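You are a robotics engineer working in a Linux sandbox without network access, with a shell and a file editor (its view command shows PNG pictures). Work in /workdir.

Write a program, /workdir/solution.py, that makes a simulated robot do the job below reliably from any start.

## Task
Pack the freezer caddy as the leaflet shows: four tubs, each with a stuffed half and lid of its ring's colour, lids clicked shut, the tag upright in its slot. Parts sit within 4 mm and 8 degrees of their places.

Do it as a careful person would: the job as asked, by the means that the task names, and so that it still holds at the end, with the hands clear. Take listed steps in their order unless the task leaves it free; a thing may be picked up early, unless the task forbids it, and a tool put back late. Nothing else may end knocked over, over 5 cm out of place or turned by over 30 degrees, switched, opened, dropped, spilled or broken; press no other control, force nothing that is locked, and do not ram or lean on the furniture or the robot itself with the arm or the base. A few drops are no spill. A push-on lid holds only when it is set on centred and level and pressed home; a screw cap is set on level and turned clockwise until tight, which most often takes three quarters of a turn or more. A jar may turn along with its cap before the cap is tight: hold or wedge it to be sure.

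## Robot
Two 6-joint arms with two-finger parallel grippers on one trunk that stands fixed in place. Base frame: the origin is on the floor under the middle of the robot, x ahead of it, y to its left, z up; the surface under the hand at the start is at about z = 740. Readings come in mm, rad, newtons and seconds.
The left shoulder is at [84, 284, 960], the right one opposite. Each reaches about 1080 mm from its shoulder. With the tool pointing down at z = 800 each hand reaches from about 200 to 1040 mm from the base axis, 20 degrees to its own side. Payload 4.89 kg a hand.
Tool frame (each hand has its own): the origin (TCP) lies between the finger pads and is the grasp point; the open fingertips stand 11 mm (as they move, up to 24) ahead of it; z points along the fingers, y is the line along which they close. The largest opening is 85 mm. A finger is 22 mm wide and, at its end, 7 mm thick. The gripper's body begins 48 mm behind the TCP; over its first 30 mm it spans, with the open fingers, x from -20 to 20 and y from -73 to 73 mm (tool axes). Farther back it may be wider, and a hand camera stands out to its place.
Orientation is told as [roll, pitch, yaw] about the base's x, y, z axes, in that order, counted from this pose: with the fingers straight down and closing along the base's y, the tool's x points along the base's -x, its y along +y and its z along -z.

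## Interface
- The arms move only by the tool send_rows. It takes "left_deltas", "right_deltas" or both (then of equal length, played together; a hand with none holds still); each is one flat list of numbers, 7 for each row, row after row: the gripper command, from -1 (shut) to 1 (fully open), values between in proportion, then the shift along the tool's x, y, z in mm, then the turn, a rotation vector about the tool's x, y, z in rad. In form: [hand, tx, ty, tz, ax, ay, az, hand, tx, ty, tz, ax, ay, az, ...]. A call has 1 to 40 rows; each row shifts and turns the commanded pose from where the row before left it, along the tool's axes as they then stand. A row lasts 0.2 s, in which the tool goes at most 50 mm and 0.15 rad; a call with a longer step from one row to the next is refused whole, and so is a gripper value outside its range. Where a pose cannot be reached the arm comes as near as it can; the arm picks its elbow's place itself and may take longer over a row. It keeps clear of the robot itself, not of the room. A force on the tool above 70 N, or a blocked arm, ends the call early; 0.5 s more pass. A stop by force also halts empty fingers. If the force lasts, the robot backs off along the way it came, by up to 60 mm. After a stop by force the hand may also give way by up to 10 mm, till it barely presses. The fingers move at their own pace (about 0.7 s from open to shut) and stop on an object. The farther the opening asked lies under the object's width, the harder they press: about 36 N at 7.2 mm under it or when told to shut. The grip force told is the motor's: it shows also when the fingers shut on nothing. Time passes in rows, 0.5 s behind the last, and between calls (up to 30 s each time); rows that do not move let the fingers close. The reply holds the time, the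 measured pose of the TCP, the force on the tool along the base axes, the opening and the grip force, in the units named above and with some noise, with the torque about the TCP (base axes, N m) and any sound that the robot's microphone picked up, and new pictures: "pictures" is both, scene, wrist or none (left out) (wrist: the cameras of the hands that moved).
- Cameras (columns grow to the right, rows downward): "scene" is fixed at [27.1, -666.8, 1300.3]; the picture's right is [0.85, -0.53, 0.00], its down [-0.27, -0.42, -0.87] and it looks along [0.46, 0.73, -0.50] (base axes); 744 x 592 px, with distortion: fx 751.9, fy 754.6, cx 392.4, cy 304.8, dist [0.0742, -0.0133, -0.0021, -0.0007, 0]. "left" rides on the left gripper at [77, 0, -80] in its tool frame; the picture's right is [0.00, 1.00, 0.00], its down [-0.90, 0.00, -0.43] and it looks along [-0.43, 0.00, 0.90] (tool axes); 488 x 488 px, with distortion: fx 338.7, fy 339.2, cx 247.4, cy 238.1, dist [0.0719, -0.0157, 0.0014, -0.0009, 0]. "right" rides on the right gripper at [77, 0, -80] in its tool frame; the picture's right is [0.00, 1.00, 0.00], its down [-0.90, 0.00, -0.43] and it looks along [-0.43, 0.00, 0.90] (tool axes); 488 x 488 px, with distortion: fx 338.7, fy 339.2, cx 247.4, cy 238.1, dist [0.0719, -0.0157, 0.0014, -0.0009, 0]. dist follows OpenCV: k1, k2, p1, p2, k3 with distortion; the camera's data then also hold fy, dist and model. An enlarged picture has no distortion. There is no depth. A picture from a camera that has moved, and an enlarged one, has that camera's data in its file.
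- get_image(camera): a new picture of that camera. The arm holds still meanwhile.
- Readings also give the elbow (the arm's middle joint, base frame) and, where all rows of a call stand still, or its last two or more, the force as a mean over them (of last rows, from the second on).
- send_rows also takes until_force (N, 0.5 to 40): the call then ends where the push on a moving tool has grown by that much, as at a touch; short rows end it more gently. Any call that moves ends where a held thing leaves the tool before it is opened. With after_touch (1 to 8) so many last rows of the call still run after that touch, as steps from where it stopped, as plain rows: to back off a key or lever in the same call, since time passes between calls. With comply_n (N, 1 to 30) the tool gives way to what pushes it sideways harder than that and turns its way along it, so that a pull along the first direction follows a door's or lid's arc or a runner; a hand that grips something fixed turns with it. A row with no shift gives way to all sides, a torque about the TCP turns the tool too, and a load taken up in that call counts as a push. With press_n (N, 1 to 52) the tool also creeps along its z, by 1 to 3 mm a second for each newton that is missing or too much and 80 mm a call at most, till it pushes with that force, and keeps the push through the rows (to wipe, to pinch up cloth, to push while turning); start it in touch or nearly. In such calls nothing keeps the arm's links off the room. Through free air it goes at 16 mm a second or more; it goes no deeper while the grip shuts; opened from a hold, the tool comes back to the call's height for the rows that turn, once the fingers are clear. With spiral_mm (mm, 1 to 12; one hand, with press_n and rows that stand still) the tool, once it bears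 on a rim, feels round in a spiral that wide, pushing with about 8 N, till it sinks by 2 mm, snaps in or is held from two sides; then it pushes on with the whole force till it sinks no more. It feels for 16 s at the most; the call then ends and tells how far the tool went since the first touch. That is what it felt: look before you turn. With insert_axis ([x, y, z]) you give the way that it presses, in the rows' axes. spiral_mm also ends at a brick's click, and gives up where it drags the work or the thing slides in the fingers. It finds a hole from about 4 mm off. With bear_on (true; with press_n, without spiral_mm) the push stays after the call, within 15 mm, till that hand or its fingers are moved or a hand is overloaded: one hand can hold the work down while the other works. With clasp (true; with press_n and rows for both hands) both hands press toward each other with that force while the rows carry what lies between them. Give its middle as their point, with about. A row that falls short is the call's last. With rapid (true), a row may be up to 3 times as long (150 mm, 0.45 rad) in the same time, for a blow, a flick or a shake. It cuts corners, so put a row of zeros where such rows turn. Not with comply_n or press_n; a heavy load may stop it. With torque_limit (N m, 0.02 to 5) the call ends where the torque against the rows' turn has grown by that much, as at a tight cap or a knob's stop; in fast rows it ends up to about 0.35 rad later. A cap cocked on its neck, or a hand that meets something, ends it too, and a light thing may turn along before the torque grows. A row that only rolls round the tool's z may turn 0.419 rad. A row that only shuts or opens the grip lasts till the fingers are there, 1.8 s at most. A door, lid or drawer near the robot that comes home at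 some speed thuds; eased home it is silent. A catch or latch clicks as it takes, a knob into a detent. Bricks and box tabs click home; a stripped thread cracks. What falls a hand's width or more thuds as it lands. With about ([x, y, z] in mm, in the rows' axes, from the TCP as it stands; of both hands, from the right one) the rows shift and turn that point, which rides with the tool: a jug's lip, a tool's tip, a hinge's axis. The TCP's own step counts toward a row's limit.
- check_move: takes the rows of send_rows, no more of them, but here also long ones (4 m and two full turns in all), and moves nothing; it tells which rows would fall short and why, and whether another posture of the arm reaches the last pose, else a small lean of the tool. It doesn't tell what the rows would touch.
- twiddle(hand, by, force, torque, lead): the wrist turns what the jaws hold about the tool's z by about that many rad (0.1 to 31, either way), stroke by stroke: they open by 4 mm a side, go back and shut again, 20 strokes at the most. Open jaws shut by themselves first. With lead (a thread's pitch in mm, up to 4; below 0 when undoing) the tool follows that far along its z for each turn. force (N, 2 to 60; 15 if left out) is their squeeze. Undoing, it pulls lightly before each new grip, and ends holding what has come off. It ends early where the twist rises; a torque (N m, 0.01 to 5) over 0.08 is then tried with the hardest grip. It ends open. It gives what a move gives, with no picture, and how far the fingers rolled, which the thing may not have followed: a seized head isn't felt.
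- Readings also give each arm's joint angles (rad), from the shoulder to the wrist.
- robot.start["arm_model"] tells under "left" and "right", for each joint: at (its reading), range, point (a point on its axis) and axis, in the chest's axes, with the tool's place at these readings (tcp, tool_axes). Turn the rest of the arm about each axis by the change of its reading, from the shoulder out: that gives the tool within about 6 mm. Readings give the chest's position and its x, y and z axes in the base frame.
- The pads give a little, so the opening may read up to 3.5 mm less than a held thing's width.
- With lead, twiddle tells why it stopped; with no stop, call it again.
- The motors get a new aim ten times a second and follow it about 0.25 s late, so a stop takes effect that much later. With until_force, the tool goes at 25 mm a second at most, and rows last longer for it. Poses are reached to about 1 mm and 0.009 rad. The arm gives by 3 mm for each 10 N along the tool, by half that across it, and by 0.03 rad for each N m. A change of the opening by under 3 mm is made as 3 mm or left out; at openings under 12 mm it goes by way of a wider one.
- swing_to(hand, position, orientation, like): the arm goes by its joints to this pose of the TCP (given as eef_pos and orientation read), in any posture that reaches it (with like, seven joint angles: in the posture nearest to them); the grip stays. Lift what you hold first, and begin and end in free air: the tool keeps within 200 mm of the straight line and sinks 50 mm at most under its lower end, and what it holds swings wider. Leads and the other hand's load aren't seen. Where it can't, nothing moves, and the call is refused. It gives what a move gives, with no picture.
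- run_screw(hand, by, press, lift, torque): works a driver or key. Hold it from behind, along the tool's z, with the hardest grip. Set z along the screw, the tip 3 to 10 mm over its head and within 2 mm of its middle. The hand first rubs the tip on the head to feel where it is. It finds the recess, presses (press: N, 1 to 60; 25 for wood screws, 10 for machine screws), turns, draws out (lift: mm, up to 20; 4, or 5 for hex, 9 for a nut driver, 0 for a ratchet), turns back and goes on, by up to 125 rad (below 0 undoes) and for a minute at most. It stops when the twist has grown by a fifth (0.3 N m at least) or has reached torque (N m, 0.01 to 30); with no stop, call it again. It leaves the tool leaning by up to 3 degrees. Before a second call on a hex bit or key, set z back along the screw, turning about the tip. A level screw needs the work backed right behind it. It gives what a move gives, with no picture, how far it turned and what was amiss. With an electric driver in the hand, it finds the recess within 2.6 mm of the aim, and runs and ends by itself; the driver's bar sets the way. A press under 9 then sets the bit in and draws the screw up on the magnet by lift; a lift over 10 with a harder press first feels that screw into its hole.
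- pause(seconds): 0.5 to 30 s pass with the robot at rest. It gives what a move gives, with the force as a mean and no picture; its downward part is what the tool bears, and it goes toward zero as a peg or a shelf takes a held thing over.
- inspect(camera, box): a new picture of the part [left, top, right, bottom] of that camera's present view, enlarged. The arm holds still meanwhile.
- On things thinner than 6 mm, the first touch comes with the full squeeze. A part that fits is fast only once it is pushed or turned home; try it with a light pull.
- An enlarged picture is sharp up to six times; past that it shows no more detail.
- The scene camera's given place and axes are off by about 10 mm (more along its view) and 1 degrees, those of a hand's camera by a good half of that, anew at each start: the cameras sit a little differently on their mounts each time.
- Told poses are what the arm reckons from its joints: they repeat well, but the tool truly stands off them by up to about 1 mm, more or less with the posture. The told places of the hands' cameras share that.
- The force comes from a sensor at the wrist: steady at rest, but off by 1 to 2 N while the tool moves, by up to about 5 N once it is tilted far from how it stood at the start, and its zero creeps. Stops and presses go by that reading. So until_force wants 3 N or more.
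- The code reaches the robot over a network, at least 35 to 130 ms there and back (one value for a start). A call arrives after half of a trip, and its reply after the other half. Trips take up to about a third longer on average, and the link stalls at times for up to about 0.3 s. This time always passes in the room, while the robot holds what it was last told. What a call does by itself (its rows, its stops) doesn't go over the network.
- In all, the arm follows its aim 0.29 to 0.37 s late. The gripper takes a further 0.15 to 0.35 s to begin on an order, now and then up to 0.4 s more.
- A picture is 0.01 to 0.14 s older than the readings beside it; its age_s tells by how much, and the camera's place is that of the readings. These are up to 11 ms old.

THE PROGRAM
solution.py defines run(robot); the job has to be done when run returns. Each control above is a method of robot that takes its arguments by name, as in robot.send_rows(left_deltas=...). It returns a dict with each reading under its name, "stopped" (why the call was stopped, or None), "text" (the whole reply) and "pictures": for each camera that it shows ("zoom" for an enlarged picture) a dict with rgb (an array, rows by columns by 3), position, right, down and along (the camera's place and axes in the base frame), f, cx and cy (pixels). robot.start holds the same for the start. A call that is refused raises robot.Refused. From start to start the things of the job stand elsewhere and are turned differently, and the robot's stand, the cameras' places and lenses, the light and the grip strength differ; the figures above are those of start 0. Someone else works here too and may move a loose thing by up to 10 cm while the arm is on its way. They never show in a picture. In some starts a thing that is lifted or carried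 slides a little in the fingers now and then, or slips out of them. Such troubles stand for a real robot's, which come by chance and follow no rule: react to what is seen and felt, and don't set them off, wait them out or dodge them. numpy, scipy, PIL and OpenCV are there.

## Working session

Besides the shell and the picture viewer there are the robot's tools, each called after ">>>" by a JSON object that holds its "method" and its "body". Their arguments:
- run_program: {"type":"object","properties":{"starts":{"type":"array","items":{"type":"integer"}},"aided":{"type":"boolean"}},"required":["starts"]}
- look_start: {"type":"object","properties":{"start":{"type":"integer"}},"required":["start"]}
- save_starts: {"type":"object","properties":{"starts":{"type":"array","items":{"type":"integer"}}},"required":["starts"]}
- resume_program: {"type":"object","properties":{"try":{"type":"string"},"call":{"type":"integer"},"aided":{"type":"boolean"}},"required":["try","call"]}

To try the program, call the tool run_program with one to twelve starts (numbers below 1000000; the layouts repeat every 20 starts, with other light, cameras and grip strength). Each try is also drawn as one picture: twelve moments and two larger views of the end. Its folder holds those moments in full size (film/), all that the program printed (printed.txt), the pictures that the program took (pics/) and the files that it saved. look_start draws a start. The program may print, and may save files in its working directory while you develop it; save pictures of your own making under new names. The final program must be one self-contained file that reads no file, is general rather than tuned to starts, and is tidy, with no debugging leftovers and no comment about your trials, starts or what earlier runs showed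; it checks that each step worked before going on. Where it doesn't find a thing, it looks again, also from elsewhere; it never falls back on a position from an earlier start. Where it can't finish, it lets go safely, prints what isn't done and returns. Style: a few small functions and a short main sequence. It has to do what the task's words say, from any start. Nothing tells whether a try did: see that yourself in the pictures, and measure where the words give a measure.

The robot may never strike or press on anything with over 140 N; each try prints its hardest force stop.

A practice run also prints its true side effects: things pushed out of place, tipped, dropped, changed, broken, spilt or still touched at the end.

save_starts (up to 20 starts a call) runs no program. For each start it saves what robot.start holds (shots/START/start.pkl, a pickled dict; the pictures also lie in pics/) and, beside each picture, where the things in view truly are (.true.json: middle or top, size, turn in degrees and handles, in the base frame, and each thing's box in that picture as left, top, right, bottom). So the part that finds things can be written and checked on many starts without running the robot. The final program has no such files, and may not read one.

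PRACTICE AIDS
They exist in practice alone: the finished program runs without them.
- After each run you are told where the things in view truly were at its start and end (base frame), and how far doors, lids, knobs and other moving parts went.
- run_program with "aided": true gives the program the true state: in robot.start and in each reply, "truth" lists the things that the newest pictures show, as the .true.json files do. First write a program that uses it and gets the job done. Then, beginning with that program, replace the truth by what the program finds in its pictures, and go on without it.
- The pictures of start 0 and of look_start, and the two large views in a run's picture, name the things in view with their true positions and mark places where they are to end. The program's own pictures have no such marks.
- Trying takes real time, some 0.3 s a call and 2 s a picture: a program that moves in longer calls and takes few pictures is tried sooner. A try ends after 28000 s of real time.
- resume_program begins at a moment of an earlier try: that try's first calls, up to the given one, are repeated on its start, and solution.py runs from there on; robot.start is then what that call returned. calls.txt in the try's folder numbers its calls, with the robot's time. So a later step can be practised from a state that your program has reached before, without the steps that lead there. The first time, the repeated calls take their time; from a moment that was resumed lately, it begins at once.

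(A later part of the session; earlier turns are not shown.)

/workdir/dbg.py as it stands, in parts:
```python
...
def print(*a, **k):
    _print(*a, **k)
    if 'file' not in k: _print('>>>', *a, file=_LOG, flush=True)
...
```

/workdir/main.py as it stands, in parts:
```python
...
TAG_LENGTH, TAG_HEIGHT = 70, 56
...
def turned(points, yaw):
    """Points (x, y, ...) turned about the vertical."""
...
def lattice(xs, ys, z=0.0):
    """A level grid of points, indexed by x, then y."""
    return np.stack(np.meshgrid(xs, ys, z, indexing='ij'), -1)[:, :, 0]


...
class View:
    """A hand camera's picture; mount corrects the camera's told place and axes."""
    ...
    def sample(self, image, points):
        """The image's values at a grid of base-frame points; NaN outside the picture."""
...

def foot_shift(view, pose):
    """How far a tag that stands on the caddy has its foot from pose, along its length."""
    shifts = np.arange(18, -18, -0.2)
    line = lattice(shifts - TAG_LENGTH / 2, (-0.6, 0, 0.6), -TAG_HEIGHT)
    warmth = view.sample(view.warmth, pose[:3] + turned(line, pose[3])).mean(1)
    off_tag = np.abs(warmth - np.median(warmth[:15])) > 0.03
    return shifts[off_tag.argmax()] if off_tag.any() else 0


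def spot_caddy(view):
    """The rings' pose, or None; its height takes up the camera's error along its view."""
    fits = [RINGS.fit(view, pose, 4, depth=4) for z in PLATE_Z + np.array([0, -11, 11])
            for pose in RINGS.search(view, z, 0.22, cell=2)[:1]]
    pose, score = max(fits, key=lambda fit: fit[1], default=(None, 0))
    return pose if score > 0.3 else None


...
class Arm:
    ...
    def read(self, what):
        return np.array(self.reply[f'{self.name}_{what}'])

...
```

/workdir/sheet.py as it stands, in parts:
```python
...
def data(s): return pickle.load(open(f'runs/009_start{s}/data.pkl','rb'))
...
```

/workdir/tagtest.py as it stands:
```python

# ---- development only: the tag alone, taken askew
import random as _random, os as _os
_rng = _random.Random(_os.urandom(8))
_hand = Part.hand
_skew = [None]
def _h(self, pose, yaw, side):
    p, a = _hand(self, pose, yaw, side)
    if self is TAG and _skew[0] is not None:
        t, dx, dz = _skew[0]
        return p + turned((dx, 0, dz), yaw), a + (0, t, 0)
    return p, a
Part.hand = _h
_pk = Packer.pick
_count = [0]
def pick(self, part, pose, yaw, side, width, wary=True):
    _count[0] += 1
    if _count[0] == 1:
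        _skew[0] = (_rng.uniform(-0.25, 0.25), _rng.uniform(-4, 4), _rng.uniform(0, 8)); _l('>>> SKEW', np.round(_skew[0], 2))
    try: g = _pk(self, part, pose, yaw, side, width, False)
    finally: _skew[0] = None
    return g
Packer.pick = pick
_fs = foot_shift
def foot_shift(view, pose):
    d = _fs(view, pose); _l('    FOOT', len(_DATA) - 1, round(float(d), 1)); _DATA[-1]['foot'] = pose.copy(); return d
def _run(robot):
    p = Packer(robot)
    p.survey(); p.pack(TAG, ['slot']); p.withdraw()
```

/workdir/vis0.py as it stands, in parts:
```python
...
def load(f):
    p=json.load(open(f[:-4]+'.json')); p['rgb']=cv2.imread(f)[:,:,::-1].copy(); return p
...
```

View /workdir/my/v6.png

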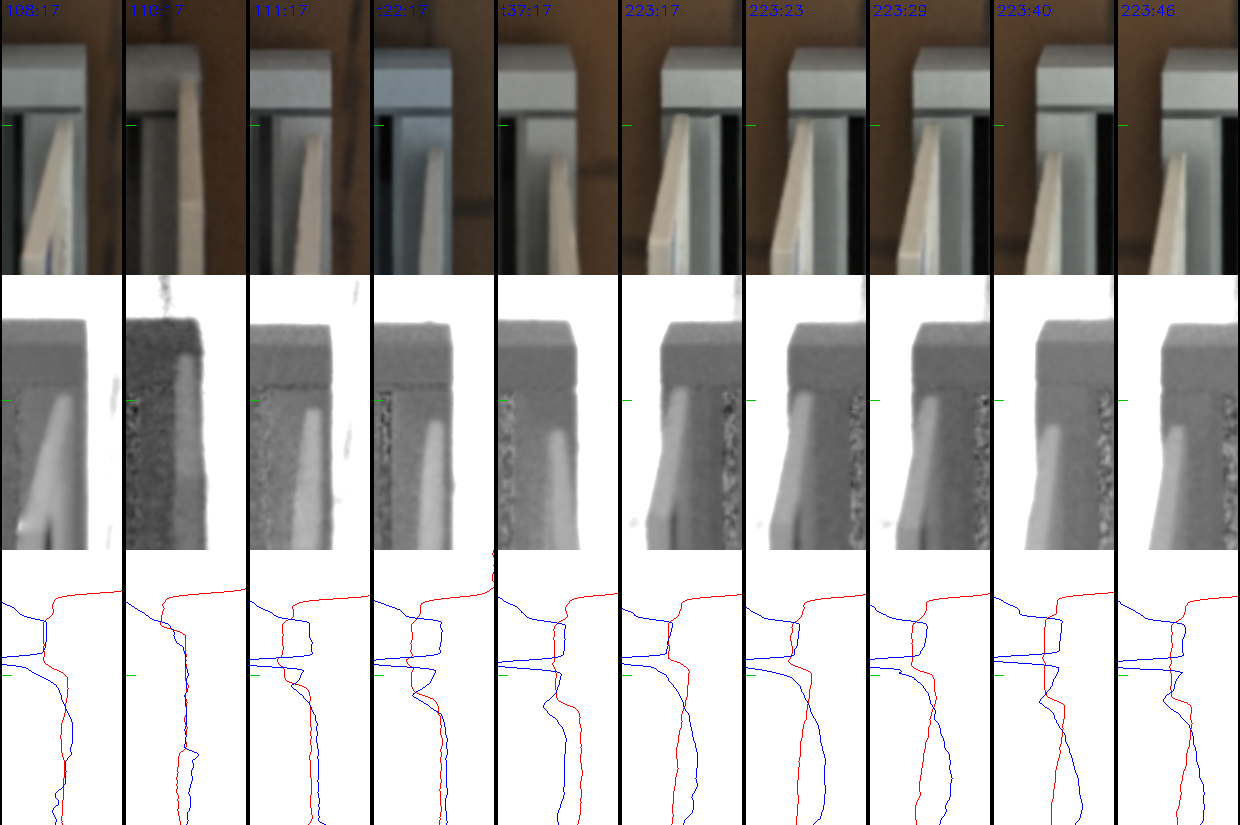

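```bash
cd /workdir && python3 - <<'EOF'
s=open('main.py').read()
old=s[s.index('def foot_shift'):s.index('def spot_caddy')]
new='''def foot_shift(view, pose):
    """How far a tag that stands on the caddy has its foot from pose, along its length."""
    shifts = np.arange(-14, 14, 0.2)
    ends = lattice(shifts - TAG_LENGTH / 2, np.linspace(-1, 1, 5), -TAG_HEIGHT)
    on, off = (view.sample(view.warmth, pose[:3] + turned(ends + (along, 0, 0), pose[3]))
               for along in (1, -1))
    step = np.nan_to_num(on - off).mean(1)
    return shifts[step.argmax()] if step.max() > 0.012 else 0


'''
s=s.replace(old,new)
open('main.py','w').write(s)
EOF
cat > fs2.py <<'EOF'
import pickle, sys, glob, numpy as np, cv2
from main import *
for d in sorted(glob.glob(sys.argv[1])):
    D=pickle.load(open(d+'/data.pkl','rb'))
    for i,e in enumerate(D):
        if 'foot' in e:
            view=View(e['pic'],e['mount']); pose=e['foot']
            shifts = np.arange(-14, 14, 0.2)
            ends = lattice(shifts - TAG_LENGTH / 2, np.linspace(-1, 1, 5), -TAG_HEIGHT)
            on, off = (view.sample(view.warmth, pose[:3] + turned(ends + (along, 0, 0), pose[3])) for along in (1, -1))
            step = np.nan_to_num(on - off).mean(1)
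            k=step.argmax(); o=step[np.abs(shifts-shifts[k])>2.5].max()
            print(d[-3:],i,round(foot_shift(view,pose),1),round(step.max(),3),round(o,3))
EOF
python3 fs2.py 'runs/017_*'
```

```text
108 17 -1.2 0.033 0.003
110 17 -9.0 0.046 0.005
111 17 1.8 0.042 0.016
t22 17 4.2 0.041 0.013
223 17 -2.4 0.034 0.002
223 19 -2.0 0.037 0.002
223 21 -1.6 0.041 0.001
223 23 -1.4 0.039 0.004
223 25 -2.2 0.046 0.001
223 27 -1.6 0.034 0.003
223 29 -0.8 0.039 0.003
223 36 4.8 0.03 0.004
223 38 5.2 0.027 0.003
223 40 5.0 0.033 0.004
223 42 4.8 0.032 0.003
223 44 5.2 0.034 0.002
223 46 5.2 0.036 0.004
t37 17 6.0 0.036 0.006
```

```bash
cd /workdir && cat main.py dbg.py tagtest.py > solution.py && cat tagl.py
```

```text
import sys,re,ast
import numpy as np
for d in sys.argv[1:]:
    out=[]
    for l in open(d+'/log.txt').read().split('\n'):
        if ' tub [' in l: break
        if 'SKEW' in l: out.append(l[4:])
        elif 'FOOT' in l: out.append('foot%s=%s'%tuple(l.split()[1:]))
        elif 'lower<square_up' in l: out.append('stand '+re.search(r', ([\d.]+)\]',l)[1]+('' if 'stopped' in l else '(no touch)'))
        elif 'lower<set_in' in l: out.append('in '+re.search(r', ([\d.]+)\]',l)[1])
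        elif 'lower<put_back' in l: out.append('BACK '+re.search(r', ([\d.]+)\]',l)[1])
        elif 'aim<' in l and 'FIT' in l: out.append('|'+(l[l.find(' d '):l.find(' q')] if np.linalg.norm(ast.literal_eval(re.findall(r'\[.*?\]',l)[1]))>0.8 else ''))
        elif 'examine' in l and 'FIT' in l: out.append('E'+l[l.find(' d '):])
    print(d[5:],' '.join(out))
```

>>> {"method": "run_program", "body": {"starts": [223,37,108,103,25,26,27,29]}}

```text
start 223: the program ran to its end; ended at 109 s after 71 calls; force stops 0; side effects: none; picture: runs/018_start223/film.png
truly, at the start (base frame, mm): freezer caddy middle [604.0, 124.0, 753.0], turned 94.0 degrees; freezer tub middle [650.0, 509.0, 770.0], turned -81.0 degrees; red stuffed half middle [427.0, 489.0, 763.0], turned 17.0 degrees; freezer tub middle [670.0, 387.0, 770.0], turned -81.0 degrees; orange stuffed half middle [471.0, -114.0, 763.0], turned -1.0 degrees; freezer tub middle [532.0, 490.0, 770.0], turned -81.0 degrees; orange stuffed half middle [452.0, 335.0, 763.0], turned 0.0 degrees; freezer tub middle [552.0, 367.0, 770.0], turned -81.0 degrees; red stuffed half middle [483.0, -261.0, 763.0], turned 10.0 degrees; freezer tag middle [481.0, -187.0, 772.0], turned 5.0 degrees; red tub lid middle [695.0, -106.0, 759.0], turned -85.0 degrees; orange tub lid middle [575.0, -117.0, 759.0], turned -85.0 degrees; orange tub lid middle [586.0, -240.0, 759.0], turned -85.0 degrees; red tub lid middle [706.0, -230.0, 759.0], turned -85.0 degrees; blue tub tray middle [554.0, 431.0, 746.0], turned -81.0 degrees; grey lid tray middle [593.0, -177.0, 749.0], turned -85.0 degrees
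truly, at the end (base frame, mm): freezer caddy middle [604.0, 124.0, 753.0], turned 94.0 degrees; freezer tub middle [650.0, 509.0, 770.0], turned -81.0 degrees; red stuffed half middle [427.0, 489.0, 763.0], turned 17.0 degrees; freezer tub middle [670.0, 387.0, 770.0], turned -81.0 degrees; orange stuffed half middle [471.0, -114.0, 763.0], turned -1.0 degrees; freezer tub middle [532.0, 490.0, 770.0], turned -81.0 degrees; orange stuffed half middle [452.0, 335.0, 763.0], turned 0.0 degrees; freezer tub middle [552.0, 367.0, 770.0], turned -81.0 degrees; red stuffed half middle [483.0, -261.0, 763.0], turned 10.0 degrees; freezer tag middle [714.0, 131.0, 776.0], turned 94.0 degrees; red tub lid middle [695.0, -106.0, 759.0], turned -85.0 degrees; orange tub lid middle [575.0, -117.0, 759.0], turned -85.0 degrees; orange tub lid middle [586.0, -240.0, 759.0], turned -85.0 degrees; red tub lid middle [706.0, -230.0, 759.0], turned -85.0 degrees; grey lid tray middle [593.0, -177.0, 749.0], turned -85.0 degrees
The tag did not go home; trying again.

start 37: the program ran to its end; ended at 111 s after 71 calls; force stops 0; side effects: none; picture: runs/018_start37/film.png
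truly, at the start (base frame, mm): freezer caddy middle [504.0, 90.0, 753.0], turned -86.0 degrees; freezer tub middle [596.0, 459.0, 770.0], turned -84.0 degrees; red stuffed half middle [371.0, 453.0, 763.0], turned 14.0 degrees; freezer tub middle [616.0, 347.0, 770.0], turned -3.0 degrees; orange stuffed half middle [426.0, -159.0, 763.0], turned -3.0 degrees; freezer tub middle [477.0, 447.0, 770.0], turned -84.0 degrees; orange stuffed half middle [387.0, 298.0, 763.0], turned -3.0 degrees; freezer tub middle [489.0, 324.0, 770.0], turned -84.0 degrees; red stuffed half middle [433.0, -307.0, 763.0], turned 8.0 degrees; freezer tag middle [433.0, -233.0, 772.0], turned 3.0 degrees; red tub lid middle [650.0, -161.0, 759.0], turned -87.0 degrees; orange tub lid middle [530.0, -167.0, 759.0], turned -87.0 degrees; orange tub lid middle [536.0, -291.0, 759.0], turned -87.0 degrees; red tub lid middle [656.0, -285.0, 759.0], turned -87.0 degrees; freezer leaflet middle [814.0, 152.0, 873.0], turned -97.0 degrees; blue tub tray middle [495.0, 387.0, 746.0], turned -84.0 degrees
truly, at the end (base frame, mm): freezer caddy middle [504.0, 90.0, 753.0], turned -86.0 degrees; freezer tub middle [596.0, 459.0, 770.0], turned -84.0 degrees; red stuffed half middle [371.0, 453.0, 763.0], turned 14.0 degrees; freezer tub middle [616.0, 347.0, 770.0], turned -3.0 degrees; orange stuffed half middle [426.0, -159.0, 763.0], turned -3.0 degrees; freezer tub middle [477.0, 447.0, 770.0], turned -84.0 degrees; orange stuffed half middle [387.0, 298.0, 763.0], turned -3.0 degrees; freezer tub middle [489.0, 324.0, 770.0], turned -84.0 degrees; red stuffed half middle [433.0, -307.0, 763.0], turned 8.0 degrees; freezer tag middle [394.0, 83.0, 776.0], turned 94.0 degrees; red tub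 lid middle [650.0, -161.0, 759.0], turned -87.0 degrees; orange tub lid middle [530.0, -167.0, 759.0], turned -87.0 degrees; orange tub lid middle [536.0, -291.0, 759.0], turned -87.0 degrees; red tub lid middle [656.0, -285.0, 759.0], turned -87.0 degrees; grey lid tray middle [545.0, -228.0, 749.0], turned -87.0 degrees
The tag did not go home; trying again.

start 108: the program ran to its end; ended at 112 s after 75 calls; force stops 0; side effects: none; picture: runs/018_start108/film.png
truly, at the start (base frame, mm): freezer caddy middle [591.0, 162.0, 753.0], turned -84.0 degrees; freezer tub middle [644.0, 553.0, 770.0], turned -79.0 degrees; red stuffed half middle [421.0, 525.0, 763.0], turned 19.0 degrees; freezer tub middle [681.0, 407.0, 770.0], turned -106.0 degrees; orange stuffed half middle [461.0, -127.0, 763.0], turned -1.0 degrees; freezer tub middle [527.0, 530.0, 770.0], turned -79.0 degrees; orange stuffed half middle [452.0, 372.0, 763.0], turned 2.0 degrees; freezer tub middle [551.0, 408.0, 770.0], turned -79.0 degrees; red stuffed half middle [474.0, -275.0, 763.0], turned 10.0 degrees; freezer tag middle [471.0, -200.0, 772.0], turned 5.0 degrees; red tub lid middle [685.0, -119.0, 759.0], turned -85.0 degrees; orange tub lid middle [565.0, -130.0, 759.0], turned -85.0 degrees; orange tub lid middle [577.0, -253.0, 759.0], turned -85.0 degrees; red tub lid middle [696.0, -243.0, 759.0], turned -85.0 degrees; blue tub tray middle [550.0, 471.0, 746.0], turned -79.0 degrees; grey lid tray middle [583.0, -190.0, 749.0], turned -85.0 degrees
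truly, at the end (base frame, mm): freezer caddy middle [591.0, 162.0, 753.0], turned -84.0 degrees; freezer tub middle [644.0, 553.0, 770.0], turned -79.0 degrees; red stuffed half middle [421.0, 525.0, 763.0], turned 19.0 degrees; freezer tub middle [681.0, 407.0, 770.0], turned -106.0 degrees; orange stuffed half middle [461.0, -127.0, 763.0], turned -1.0 degrees; freezer tub middle [527.0, 530.0, 770.0], turned -79.0 degrees; orange stuffed half middle [452.0, 372.0, 763.0], turned 2.0 degrees; freezer tub middle [551.0, 408.0, 770.0], turned -79.0 degrees; red stuffed half middle [474.0, -275.0, 763.0], turned 10.0 degrees; freezer tag middle [481.0, 151.0, 776.0], turned 96.0 degrees; red tub lid middle [685.0, -119.0, 759.0], turned -85.0 degrees; orange tub lid middle [565.0, -130.0, 759.0], turned -85.0 degrees; orange tub lid middle [577.0, -253.0, 759.0], turned -85.0 degrees; red tub lid middle [696.0, -243.0, 759.0], turned -85.0 degrees; grey lid tray middle [583.0, -190.0, 749.0], turned -85.0 degrees
The tag did not go home; trying again.

start 103: the program ran to its end; ended at 150 s after 105 calls; force stops 0; side effects: none; picture: runs/018_start103/film.png
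truly, at the start (base frame, mm): freezer caddy middle [604.0, 124.0, 753.0], turned 94.0 degrees; freezer tub middle [650.0, 509.0, 770.0], turned -81.0 degrees; red stuffed half middle [427.0, 489.0, 763.0], turned 17.0 degrees; freezer tub middle [670.0, 387.0, 770.0], turned -81.0 degrees; orange stuffed half middle [471.0, -114.0, 763.0], turned -1.0 degrees; freezer tub middle [532.0, 490.0, 770.0], turned -81.0 degrees; orange stuffed half middle [452.0, 335.0, 763.0], turned 0.0 degrees; freezer tub middle [552.0, 367.0, 770.0], turned -81.0 degrees; red stuffed half middle [483.0, -261.0, 763.0], turned 10.0 degrees; freezer tag middle [481.0, -187.0, 772.0], turned 5.0 degrees; red tub lid middle [695.0, -106.0, 759.0], turned -85.0 degrees; orange tub lid middle [575.0, -117.0, 759.0], turned -85.0 degrees; orange tub lid middle [586.0, -240.0, 759.0], turned -85.0 degrees; red tub lid middle [706.0, -230.0, 759.0], turned -85.0 degrees; grey lid tray middle [593.0, -177.0, 749.0], turned -85.0 degrees; blue tub tray middle [554.0, 431.0, 746.0], turned -81.0 degrees
truly, at the end (base frame, mm): freezer caddy middle [601.0, 124.0, 753.0], turned 94.0 degrees; freezer tub middle [650.0, 509.0, 770.0], turned -81.0 degrees; red stuffed half middle [427.0, 489.0, 763.0], turned 17.0 degrees; freezer tub middle [670.0, 387.0, 770.0], turned -81.0 degrees; orange stuffed half middle [471.0, -114.0, 763.0], turned -1.0 degrees; freezer tub middle [532.0, 490.0, 770.0], turned -81.0 degrees; orange stuffed half middle [452.0, 335.0, 763.0], turned 0.0 degrees; freezer tub middle [552.0, 367.0, 770.0], turned -81.0 degrees; red stuffed half middle [483.0, -261.0, 763.0], turned 10.0 degrees; freezer tag middle [712.0, 132.0, 776.0], turned 94.0 degrees; red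 tub lid middle [695.0, -106.0, 759.0], turned -85.0 degrees; orange tub lid middle [575.0, -117.0, 759.0], turned -85.0 degrees; orange tub lid middle [586.0, -240.0, 759.0], turned -85.0 degrees; red tub lid middle [706.0, -230.0, 759.0], turned -85.0 degrees; grey lid tray middle [593.0, -177.0, 749.0], turned -85.0 degrees; blue tub tray middle [554.0, 431.0, 746.0], turned -81.0 degrees
The tag did not go home; trying again.
The tag is not in its place yet; trying again.

start 25: the program ran to its end; ended at 112 s after 69 calls; force stops 0; side effects: none; picture: runs/018_start25/film.png
truly, at the start (base frame, mm): freezer caddy middle [541.0, 68.0, 753.0], turned -88.0 degrees; freezer tub middle [652.0, 467.0, 770.0], turned -79.0 degrees; red stuffed half middle [429.0, 441.0, 763.0], turned 19.0 degrees; freezer tub middle [690.0, 319.0, 770.0], turned -124.0 degrees; orange stuffed half middle [458.0, -181.0, 763.0], turned 1.0 degrees; freezer tub middle [534.0, 445.0, 770.0], turned -79.0 degrees; orange stuffed half middle [458.0, 288.0, 763.0], turned 2.0 degrees; freezer tub middle [557.0, 323.0, 770.0], turned -79.0 degrees; red stuffed half middle [453.0, -340.0, 764.0], turned -17.0 degrees; freezer tag middle [470.0, -254.0, 772.0], turned 7.0 degrees; red tub lid middle [681.0, -166.0, 759.0], turned -83.0 degrees; orange tub lid middle [562.0, -180.0, 759.0], turned -83.0 degrees; orange tub lid middle [577.0, -303.0, 759.0], turned -83.0 degrees; red tub lid middle [696.0, -289.0, 759.0], turned -83.0 degrees; grey lid tray middle [581.0, -240.0, 749.0], turned -83.0 degrees; blue tub tray middle [558.0, 386.0, 746.0], turned -79.0 degrees
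truly, at the end (base frame, mm): freezer caddy middle [541.0, 68.0, 753.0], turned -88.0 degrees; freezer tub middle [652.0, 467.0, 770.0], turned -79.0 degrees; red stuffed half middle [429.0, 441.0, 763.0], turned 19.0 degrees; freezer tub middle [690.0, 319.0, 770.0], turned -124.0 degrees; orange stuffed half middle [458.0, -181.0, 763.0], turned 1.0 degrees; freezer tub middle [534.0, 445.0, 770.0], turned -79.0 degrees; orange stuffed half middle [458.0, 288.0, 763.0], turned 2.0 degrees; freezer tub middle [557.0, 323.0, 770.0], turned -79.0 degrees; red stuffed half middle [453.0, -340.0, 764.0], turned -17.0 degrees; freezer tag middle [431.0, 64.0, 776.0], turned 92.0 degrees; red tub lid middle [681.0, -166.0, 759.0], turned -83.0 degrees; orange tub lid middle [562.0, -180.0, 759.0], turned -83.0 degrees; orange tub lid middle [577.0, -303.0, 759.0], turned -83.0 degrees; red tub lid middle [696.0, -289.0, 759.0], turned -83.0 degrees; blue tub tray middle [558.0, 386.0, 746.0], turned -79.0 degrees; grey lid tray middle [581.0, -240.0, 749.0], turned -83.0 degrees
The tag did not go home; trying again.

start 26: the program ran to its end; ended at 121 s after 76 calls; force stops 0; side effects: none; picture: runs/018_start26/film.png
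truly, at the start (base frame, mm): freezer caddy middle [611.0, 135.0, 753.0], turned -77.0 degrees; freezer tub middle [739.0, 530.0, 770.0], turned -90.0 degrees; red stuffed half middle [515.0, 548.0, 763.0], turned 8.0 degrees; freezer tub middle [738.0, 406.0, 770.0], turned -90.0 degrees; orange stuffed half middle [508.0, -123.0, 763.0], turned -1.0 degrees; freezer tub middle [619.0, 531.0, 770.0], turned -90.0 degrees; orange stuffed half middle [514.0, 392.0, 763.0], turned -9.0 degrees; freezer tub middle [618.0, 407.0, 770.0], turned -90.0 degrees; red stuffed half middle [522.0, -271.0, 763.0], turned 10.0 degrees; freezer tag middle [519.0, -197.0, 772.0], turned 5.0 degrees; red tub lid middle [732.0, -114.0, 759.0], turned -85.0 degrees; orange tub lid middle [613.0, -126.0, 759.0], turned -85.0 degrees; orange tub lid middle [625.0, -249.0, 759.0], turned -85.0 degrees; red tub lid middle [744.0, -238.0, 759.0], turned -85.0 degrees; blue tub tray middle [630.0, 469.0, 746.0], turned -90.0 degrees; grey lid tray middle [631.0, -186.0, 749.0], turned -85.0 degrees
truly, at the end (base frame, mm): freezer caddy middle [611.0, 135.0, 753.0], turned -77.0 degrees; freezer tub middle [739.0, 530.0, 770.0], turned -90.0 degrees; red stuffed half middle [515.0, 548.0, 763.0], turned 8.0 degrees; freezer tub middle [738.0, 406.0, 770.0], turned -90.0 degrees; orange stuffed half middle [508.0, -123.0, 763.0], turned -1.0 degrees; freezer tub middle [619.0, 531.0, 770.0], turned -90.0 degrees; orange stuffed half middle [514.0, 392.0, 763.0], turned -9.0 degrees; freezer tub middle [618.0, 407.0, 770.0], turned -90.0 degrees; red stuffed half middle [522.0, -271.0, 763.0], turned 10.0 degrees; red tub lid middle [732.0, -114.0, 759.0], turned -85.0 degrees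; orange tub lid middle [613.0, -126.0, 759.0], turned -85.0 degrees; orange tub lid middle [625.0, -249.0, 759.0], turned -85.0 degrees; red tub lid middle [744.0, -238.0, 759.0], turned -85.0 degrees; blue tub tray middle [630.0, 469.0, 746.0], turned -90.0 degrees; grey lid tray middle [631.0, -186.0, 749.0], turned -85.0 degrees
The tag did not go home; trying again.

start 27: the program ran to its end; ended at 115 s after 72 calls; force stops 0; side effects: none; picture: runs/018_start27/film.png
truly, at the start (base frame, mm): freezer caddy middle [516.0, 223.0, 753.0], turned -93.0 degrees; freezer tub middle [642.0, 562.0, 770.0], turned -93.0 degrees; red stuffed half middle [419.0, 590.0, 763.0], turned 5.0 degrees; freezer tub middle [635.0, 438.0, 770.0], turned -93.0 degrees; orange stuffed half middle [429.0, -60.0, 763.0], turned -5.0 degrees; freezer tub middle [522.0, 568.0, 770.0], turned -93.0 degrees; orange stuffed half middle [411.0, 434.0, 763.0], turned -12.0 degrees; freezer tub middle [516.0, 445.0, 770.0], turned -93.0 degrees; red stuffed half middle [406.0, -229.0, 763.0], turned 88.0 degrees; freezer tag middle [434.0, -134.0, 772.0], turned 1.0 degrees; red tub lid middle [654.0, -69.0, 759.0], turned -89.0 degrees; orange tub lid middle [534.0, -71.0, 759.0], turned -89.0 degrees; orange tub lid middle [535.0, -195.0, 759.0], turned -89.0 degrees; red tub lid middle [655.0, -193.0, 759.0], turned -89.0 degrees; grey lid tray middle [546.0, -133.0, 749.0], turned -89.0 degrees; blue tub tray middle [531.0, 506.0, 746.0], turned -93.0 degrees
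truly, at the end (base frame, mm): freezer caddy middle [516.0, 223.0, 753.0], turned -93.0 degrees; freezer tub middle [642.0, 562.0, 770.0], turned -93.0 degrees; red stuffed half middle [419.0, 590.0, 763.0], turned 5.0 degrees; freezer tub middle [635.0, 438.0, 770.0], turned -93.0 degrees; orange stuffed half middle [429.0, -60.0, 763.0], turned -5.0 degrees; freezer tub middle [522.0, 568.0, 770.0], turned -93.0 degrees; orange stuffed half middle [411.0, 434.0, 763.0], turned -12.0 degrees; freezer tub middle [516.0, 445.0, 770.0], turned -93.0 degrees; red stuffed half middle [406.0, -229.0, 763.0], turned 88.0 degrees; freezer tag middle [406.0, 229.0, 776.0], turned 87.0 degrees; red tub lid middle [654.0, -69.0, 759.0], turned -89.0 degrees; orange tub lid middle [534.0, -71.0, 759.0], turned -89.0 degrees; orange tub lid middle [535.0, -195.0, 759.0], turned -89.0 degrees; red tub lid middle [655.0, -193.0, 759.0], turned -89.0 degrees; grey lid tray middle [546.0, -133.0, 749.0], turned -89.0 degrees
The tag did not go home; trying again.

start 29: the program ran to its end; ended at 108 s after 69 calls; force stops 0; side effects: none; picture: runs/018_start29/film.png
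truly, at the start (base frame, mm): freezer caddy middle [561.0, 12.0, 753.0], turned -90.0 degrees; freezer tub middle [689.0, 421.0, 770.0], turned 63.0 degrees; red stuffed half middle [455.0, 432.0, 763.0], turned 6.0 degrees; freezer tub middle [675.0, 286.0, 770.0], turned -92.0 degrees; orange stuffed half middle [454.0, -238.0, 763.0], turned 2.0 degrees; freezer tub middle [558.0, 414.0, 770.0], turned -92.0 degrees; orange stuffed half middle [450.0, 276.0, 763.0], turned -11.0 degrees; freezer tub middle [555.0, 290.0, 770.0], turned -92.0 degrees; red stuffed half middle [475.0, -385.0, 763.0], turned 13.0 degrees; freezer tag middle [468.0, -311.0, 772.0], turned 8.0 degrees; red tub lid middle [677.0, -218.0, 759.0], turned -82.0 degrees; orange tub lid middle [558.0, -235.0, 759.0], turned -82.0 degrees; orange tub lid middle [576.0, -358.0, 759.0], turned -82.0 degrees; red tub lid middle [695.0, -340.0, 759.0], turned -82.0 degrees; grey lid tray middle [579.0, -295.0, 749.0], turned -82.0 degrees; blue tub tray middle [569.0, 351.0, 746.0], turned -92.0 degrees
truly, at the end (base frame, mm): freezer caddy middle [561.0, 12.0, 753.0], turned -90.0 degrees; freezer tub middle [689.0, 421.0, 770.0], turned 63.0 degrees; red stuffed half middle [455.0, 432.0, 763.0], turned 6.0 degrees; freezer tub middle [675.0, 286.0, 770.0], turned -92.0 degrees; orange stuffed half middle [454.0, -238.0, 763.0], turned 2.0 degrees; freezer tub middle [558.0, 414.0, 770.0], turned -92.0 degrees; orange stuffed half middle [450.0, 276.0, 763.0], turned -11.0 degrees; freezer tub middle [555.0, 290.0, 770.0], turned -92.0 degrees; red stuffed half middle [475.0, -385.0, 763.0], turned 13.0 degrees; freezer tag middle [450.0, 12.0, 776.0], turned 90.0 degrees; red tub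 lid middle [677.0, -218.0, 759.0], turned -82.0 degrees; orange tub lid middle [558.0, -235.0, 759.0], turned -82.0 degrees; orange tub lid middle [576.0, -358.0, 759.0], turned -82.0 degrees; red tub lid middle [695.0, -340.0, 759.0], turned -82.0 degrees; blue tub tray middle [569.0, 351.0, 746.0], turned -92.0 degrees; grey lid tray middle [579.0, -295.0, 749.0], turned -82.0 degrees
The tag did not go home; trying again.
```

```bash
cd /workdir && python3 tagl.py runs/018_*; echo; sed -n '/SKEW/,$p' runs/018_start103/log.txt | cut -c1-210 | head -120
```

```text
018_start103 SKEW [-0.01  3.99  0.11] | in 822.2 in 821.4 | stand 823.8 foot17=-3.4 in 804.4 E d [-4.4, -0.4, 0.0] 0.2 q 0.77 | d [-2.6, -0.2, 0.0] -0.0 stand 822.9 foot22=0.4 in 805.0 E d [0.4, -0.0, 0.0] 0.6 q 0.97
018_start108 SKEW [ 0.1  -3.13  3.51] | in 822.7 in 822.7 | stand 829.5 foot17=6.4 in 805.1 E d [0.7, -0.5, 0.0] -0.3 q 0.82
018_start223 SKEW [-0.12  3.52  7.43] | in 825.8 in 825.6 | stand 836.1 foot17=-5.0 in 804.8 E d [-1.3, -0.4, 0.0] 0.3 q 0.97
018_start25 SKEW [ 0.09 -2.66  0.89] | in 820.3 in 819.9 | stand 826.6 foot17=4.4 in 804.7 E d [0.9, 0.2, 0.0] -0.1 q 0.97
018_start26 SKEW [-0.1  -3.53  7.49] | in 815.5 in 815.3 | stand 833.5 foot17=1.8 in 805.2 E d [0.1, -0.5, 0.0] -0.5 q 0.97
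018_start27 SKEW [-0.12 -1.82  7.57] | in 830.7 in 829.9 | stand 843.8 foot17=1.2 in 804.7 E d [0.7, 0.8, 0.0] 0.1 q 0.96
018_start29 SKEW [-0.02 -2.27  7.24] | in 813.0 in 812.9 | stand 830.5 foot17=2.8 in 805.3 E d [-0.1, 0.2, 0.0] 0.2 q 0.96
018_start37 SKEW [ 0.19 -2.9   6.77] | in 823.0 in 823.0 | stand 834.8 foot17=8.4 in 804.5 E d [0.7, -0.6, 0.0] 0.2 q 0.96

>>> SKEW [-0.01  3.99  0.11]
r 58.9 pick<pick [484.6, -187.0, 866.3] [0.0, -0.009, 0.096] e [0.7, 0.3, 0.2] F [-0.4, -0.3, 0.3] op 25.1 0.0 
    FIT 13 pick<pick tag [480.7, -187.2, 800.0] 5.0 d [0.8, 0.5, 0.0] -0.7 q 0.95
r 60.1 pick<pick [484.5, -186.7, 836.4] [0.0, -0.009, 0.096] e [-0.2, 0.2, 0.3] F [-0.1, -0.4, 0.6] op 25.1 0.1 
r 62.6 lower<pick [485.0, -186.7, 800.7] [0.0, -0.009, 0.096] e [0.5, 0.0, -0.4] F [-0.4, -0.4, 0.4] op 25.1 0.0 
    FIT 14 pick<pick tag [474.7, -187.9, 800.0] 5.3 d [-5.9, -0.7, 0.0] 0.3 q 0.45
r 64.2 grip<pick [485.0, -186.8, 800.7] [0.0, -0.009, 0.087] e [0.0, -0.1, 0.0] F [0.0, -0.5, 0.3] op 2.7 22.9 
r 66.3 pick<pick [485.0, -186.6, 866.2] [0.0, -0.009, 0.087] e [0.0, 0.2, 0.5] F [-0.1, 0.0, -0.6] op 2.7 22.8 
r 67.6 rise<look_over [485.3, -186.5, 904.6] [0.0, -0.009, 0.087] e [0.3, 0.1, -0.4] F [-0.5, -0.2, -0.8] op 2.7 23.0 
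r 70.9 look_over<aim [709.1, 187.1, 904.8] [0.003, 0.0, 1.642] e [-2.0, 1.0, -0.2] F [-0.4, -0.4, -0.4] op 2.7 22.7 
    FIT 15 aim<deliver caddy [590.2, 122.7, 766.0] 94.0 d [-0.0, 0.0, 0.0] 0.0 q 1.0
r 72.3 line_up<deliver [714.4, 131.2, 880.3] [0.002, 0.0, 1.641] e [-0.5, -0.1, 0.3] F [-0.2, 0.4, -0.2] op 2.7 22.8 
r 73.4 line_up<deliver [715.7, 131.5, 836.2] [-0.004, 0.0, 1.641] e [0.8, 0.2, -0.8] F [-0.2, -0.6, -0.2] op 2.7 23.3 
r 74.6 line_up<deliver [714.6, 131.3, 837.5] [0.003, 0.0, 1.641] e [-0.3, -0.0, 0.5] F [0.0, -0.2, -0.5] op 2.7 22.8 
r 76.4 lower<set_in [714.9, 131.4, 822.2] [0.002, 0.004, 1.639] e [0.3, 0.1, 24.7] F [-0.4, 0.1, -0.2] op 2.7 22.5 ['stopped in row 6 (right hand): the force on the tool changed by as muc']
r 77.5 lower<set_in [714.9, 131.8, 821.4] [0.002, 0.0, 1.639] e [0.0, 0.4, 23.9] F [-0.6, 0.1, -0.3] op 2.7 22.8 ['stopped in row 3 (right hand): the force on the tool changed by as muc']
>>> The tag did not go home; trying again.
r 79.2 rise<look_over [715.1, 130.8, 905.6] [0.002, 0.002, 1.639] e [0.2, -1.0, 0.6] F [-0.3, 0.3, -0.5] op 2.7 22.8 
r 80.6 look_over<aim [710.9, 186.9, 904.8] [0.004, -0.004, 1.639] e [-0.1, 0.7, -0.2] F [-0.3, -0.2, -0.3] op 2.7 22.7 
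    FIT 16 aim<deliver caddy [590.4, 122.7, 766.0] 94.0 d [0.2, 0.0, 0.0] 0.0 q 1.0
r 82.0 square_up<deliver [725.7, 131.4, 853.2] [-0.005, -0.003, 1.639] e [0.6, -0.8, 0.2] F [-0.3, 0.1, -0.2] op 2.7 22.8 
r 83.1 square_up<deliver [725.2, 132.6, 853.2] [0.004, -0.002, 1.647] e [0.1, 0.4, 0.2] F [-0.5, 0.2, -0.1] op 2.7 22.0 
r 85.3 lower<square_up [724.8, 132.7, 823.8] [0.004, -0.002, 1.647] e [-0.4, 0.1, 8.8] F [-0.3, 0.1, 1.0] op 2.7 22.5 ['stopped in row 9 (right hand): the force on the tool changed by as muc']
r 86.8 grip<square_up [724.8, 132.7, 823.8] [0.004, -0.002, 1.647] e [0.0, 0.0, 0.0] F [-0.2, -0.1, -0.5] op 12.9 0.0 
r 88.0 square_up<deliver [725.0, 131.8, 822.6] [0.004, -0.002, 1.647] e [-0.1, -0.4, -0.4] F [-0.5, 0.4, 0.0] op 12.9 0.1 
r 89.5 grip<square_up [725.0, 131.8, 822.6] [0.003, -0.002, 1.639] e [0.0, 0.0, 0.0] F [-0.5, 0.3, -0.2] op 2.7 22.3 
    FOOT 17 -3.4
r 90.7 square_up<deliver [724.9, 131.9, 834.8] [0.003, -0.002, 1.639] e [-0.1, 0.1, 0.2] F [-0.2, 0.1, -1.2] op 2.7 22.6 
r 91.8 line_up<deliver [715.1, 134.6, 837.2] [-0.005, 0.003, 1.646] e [0.2, -0.3, 0.2] F [0.1, 0.0, -0.7] op 2.7 23.2 
r 92.9 line_up<deliver [715.0, 135.6, 836.6] [0.002, -0.004, 1.639] e [0.1, 0.7, -0.4] F [0.0, -0.2, -0.3] op 2.7 23.5 
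r 94.0 line_up<deliver [714.1, 134.7, 836.8] [0.0, 0.007, 1.639] e [-0.8, -0.2, -0.2] F [-0.2, -0.2, -0.4] op 2.7 22.8 
r 95.1 line_up<deliver [715.3, 134.8, 837.0] [0.002, -0.002, 1.638] e [0.4, -0.1, 0.0] F [0.0, -0.3, -1.0] op 2.7 22.7 
r 97.7 lower<set_in [715.5, 135.0, 804.4] [0.002, -0.002, 1.638] e [0.2, 0.2, 7.4] F [-0.4, -0.4, 0.8] op 2.7 22.7 ['stopped in row 10 (right hand): the force on the tool changed by as mu']
r 98.8 press<set_in [715.5, 135.0, 804.3] [0.002, -0.002, 1.638] e [0.0, 0.0, 3.4] F [-1.5, -0.9, 6.0] op 2.7 22.9 
r 99.9 press<set_in [715.6, 135.1, 804.2] [0.002, -0.002, 1.638] e [0.1, 0.1, 3.4] F [-3.3, -2.1, 12.9] op 2.7 23.2 
r 101.0 press<set_in [715.5, 135.2, 804.3] [0.002, -0.002, 1.638] e [-0.1, 0.1, -5.4] F [-1.4, -0.8, 4.1] op 2.7 22.6 
r 103.2 grip<let_go [715.5, 135.2, 804.4] [0.002, -0.002, 1.638] e [0.0, 0.0, 0.1] F [-0.6, -0.2, 0.2] op 20.1 0.1 
r 104.9 let_go<deliver [715.3, 135.1, 827.6] [0.002, -0.002, 1.638] e [-0.2, -0.1, -1.8] F [-0.4, 0.1, -1.0] op 20.1 0.0 
r 106.2 rise<let_go [715.1, 135.1, 868.0] [0.002, -0.002, 1.638] e [-0.2, 0.0, 0.4] F [-0.1, -0.5, -0.7] op 20.1 0.0 
r 107.5 rise<look_over [715.3, 134.3, 904.7] [0.002, -0.002, 1.638] e [0.2, -0.8, -0.3] F [-0.3, -0.1, -0.7] op 20.1 0.1 
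r 108.6 look_over<examine [715.1, 141.7, 904.7] [0.002, -0.002, 1.638] e [0.7, 0.3, -0.3] F [-0.4, -0.4, -0.2] op 20.1 0.2 
    FIT 18 examine<fill tag [710.7, 131.0, 804.0] 94.3 d [-4.4, -0.4, 0.0] 0.2 q 0.77
>>> The tag is not in its place yet; trying again.
r 109.9 pick<pick [710.2, 130.8, 870.3] [0.001, -0.002, 1.647] e [-0.5, -0.2, 0.3] F [-0.8, -0.1, -0.2] op 20.1 0.0 
    FIT 19 pick<pick tag [710.9, 130.6, 804.0] 93.9 d [0.2, -0.5, 0.0] -0.4 q 0.79
r 111.1 pick<pick [710.7, 130.9, 840.1] [0.0, 0.007, 1.639] e [-0.2, 0.3, 0.1] F [-0.5, -0.2, 0.1] op 20.1 0.1 
r 113.6 lower<pick [710.9, 131.0, 805.0] [0.0, 0.005, 1.639] e [0.2, 0.1, 0.0] F [-0.4, -0.1, 0.3] op 20.1 0.0 
    FIT 20 pick<pick tag [712.3, 130.6, 804.0] 97.1 d [1.4, -0.0, 0.0] 3.2 q 0.54
r 115.2 grip<pick [711.4, 130.9, 805.2] [-0.003, 0.007, 1.639] e [0.5, -0.1, 0.2] F [1.9, -0.5, 0.0] op 2.7 22.3 
r 117.3 pick<pick [710.6, 130.6, 869.8] [0.0, 0.005, 1.639] e [-0.8, -0.3, -0.4] F [-0.4, 0.0, -0.8] op 2.7 23.3 
r 118.6 rise<look_over [710.8, 130.7, 905.1] [0.0, 0.005, 1.639] e [0.2, 0.1, 0.1] F [-0.1, -0.2, -0.9] op 2.7 23.1 
r 119.9 look_over<aim [711.0, 186.0, 904.6] [0.002, 0.0, 1.639] e [-0.2, -0.3, -0.4] F [-0.4, 0.0, -0.8] op 2.7 23.2 
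    FIT 21 aim<deliver caddy [587.8, 122.5, 766.0] 94.0 d [-2.6, -0.2, 0.0] -0.0 q 1.0
r 121.3 square_up<deliver [723.1, 131.6, 853.1] [-0.009, 0.0, 1.639] e [0.7, -0.2, 0.1] F [-0.2, 0.3, 0.1] op 2.7 22.7 
r 122.4 square_up<deliver [722.7, 131.7, 853.3] [0.0, 0.0, 1.647] e [0.3, -0.1, 0.3] F [-0.3, -0.2, -0.2] op 2.7 22.9 
r 124.7 lower<square_up [722.3, 131.8, 822.9] [0.0, 0.002, 1.649] e [-0.4, 0.1, 7.9] F [-0.4, -0.4, 1.2] op 2.7 22.5 ['stopped in row 9 (right hand): the force on the tool changed by as muc']
r 126.0 grip<square_up [722.3, 131.8, 822.9] [0.0, 0.002, 1.647] e [0.0, 0.0, 0.0] F [-0.1, -0.5, 0.2] op 12.9 0.0 
r 127.1 square_up<deliver [722.3, 131.8, 823.0] [0.0, 0.002, 1.639] e [-0.1, -0.0, 0.0] F [-0.4, 0.0, 0.0] op 12.9 0.1 
r 128.9 grip<square_up [722.3, 131.8, 823.0] [0.0, 0.002, 1.639] e [0.0, 0.0, 0.0] F [-0.1, -0.1, 0.0] op 2.7 22.9 
    FOOT 22 0.4
r 130.1 square_up<deliver [722.3, 131.7, 834.7] [0.0, 0.002, 1.639] e [0.0, -0.1, -0.3] F [-0.1, 0.1, -0.9] op 2.7 23.3 
r 131.2 line_up<deliver [712.2, 130.6, 837.6] [0.0, 0.002, 1.639] e [-0.3, -0.1, 0.6] F [0.0, 0.1, -0.3] op 2.7 22.8 
r 132.3 line_up<deliver [713.1, 130.7, 836.4] [0.002, -0.007, 1.639] e [0.6, -0.0, -0.6] F [-0.4, 0.1, -0.2] op 2.7 23.1 
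r 133.4 line_up<deliver [712.1, 130.7, 837.6] [0.0, 0.002, 1.647] e [-0.4, -0.0, 0.6] F [-0.2, 0.0, -0.6] op 2.7 23.3 
r 135.9 lower<set_in [712.1, 130.7, 805.0] [0.0, 0.002, 1.647] e [0.0, 0.0, 7.4] F [-0.2, -0.2, 1.2] op 2.7 23.1 ['stopped in row 10 (right hand): the force on the tool changed by as mu']
r 137.0 press<set_in [712.2, 130.7, 805.0] [0.0, 0.002, 1.647] e [0.1, 0.0, 3.5] F [-1.2, -1.2, 5.9] op 2.7 23.0 
r 138.1 press<set_in [712.4, 130.9, 804.9] [0.0, 0.002, 1.647] e [0.2, 0.2, 3.4] F [-2.3, -2.0, 13.2] op 2.7 22.6 
r 139.2 press<set_in [712.5, 131.0, 805.0] [0.0, 0.002, 1.647] e [0.1, 0.1, -5.4] F [-1.0, -0.7, 4.5] op 2.7 22.8 
r 141.1 grip<let_go [712.5, 131.0, 805.0] [0.0, 0.002, 1.647] e [0.0, 0.0, 0.0] F [-0.4, -0.1, 0.2] op 20.1 0.0 
r 142.8 let_go<deliver [712.2, 130.9, 828.2] [0.0, 0.002, 1.647] e [-0.3, -0.1, -1.8] F [-0.1, -0.3, -0.3] op 20.1 0.0 
r 144.2 rise<let_go [712.1, 130.8, 868.5] [0.0, 0.002, 1.647] e [-0.1, -0.1, 0.3] F [-0.4, -0.2, -0.8] op 20.1 0.0 
r 145.5 rise<look_over [712.1, 130.9, 904.6] [0.0, 0.002, 1.647] e [0.0, 0.1, -0.4] F [-0.5, -0.3, -0.9] op 20.1 0.0 
r 146.6 look_over<examine [711.6, 140.9, 904.8] [0.0, 0.002, 1.639] e [-0.2, -0.2, -0.2] F [-0.5, -0.5, -0.2] op 20.1 0.1 
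    FIT 23 examine<fill tag [712.8, 131.1, 804.0] 94.6 d [0.4, -0.0, 0.0] 0.6 q 0.97
r 150.2 park<withdraw [609.4, -278.4, 1179.7] [0.004, 0.002, 0.0] e [1.6, -0.9, -0.3] F [-0.1, 0.5, -0.3] op 20.1 0.0 
```

```bash
cd /workdir && ls -d runs/*start103; for d in runs/*start103; do echo $d; grep -h "FIT.*aim.* caddy" $d/log.txt | cut -c1-120; done; python3 - <<'EOF'
import pickle, numpy as np, cv2
D=pickle.load(open('runs/018_start103/data.pkl','rb'))
ims=[cv2.putText(D[i]['pic']['rgb'].copy(),str(i),(5,25),0,0.7,(0,0,255),2) for i in (16,17,18,19,20,23)]
cv2.imwrite('my/v7.png',np.vstack([np.hstack(ims[:3]),np.hstack(ims[3:])])[...,::-1])
EOF
```

```text
runs/015_start103
runs/018_start103
runs/015_start103
    FIT 15 aim<deliver caddy [590.6, 122.4, 766.0] 94.0 d [0.4, -0.1, 0.0] -0.0 q 1.0
    FIT 21 aim<deliver caddy [589.4, 121.9, 766.0] 93.9 d [0.1, -0.1, 0.0] -0.0 q 0.53
    FIT 26 aim<deliver caddy [589.3, 122.1, 766.0] 93.9 d [-0.1, 0.2, 0.0] 0.1 q 0.55
    FIT 31 aim<deliver caddy [589.3, 121.9, 766.0] 94.0 d [-0.0, -0.2, 0.0] 0.0 q 0.88
    FIT 36 aim<deliver caddy [589.2, 122.1, 766.0] 93.9 d [-0.1, 0.2, 0.0] -0.1 q 0.76
runs/018_start103
    FIT 15 aim<deliver caddy [590.2, 122.7, 766.0] 94.0 d [-0.0, 0.0, 0.0] 0.0 q 1.0
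    FIT 16 aim<deliver caddy [590.4, 122.7, 766.0] 94.0 d [0.2, 0.0, 0.0] 0.0 q 1.0
    FIT 21 aim<deliver caddy [587.8, 122.5, 766.0] 94.0 d [-2.6, -0.2, 0.0] -0.0 q 1.0
```

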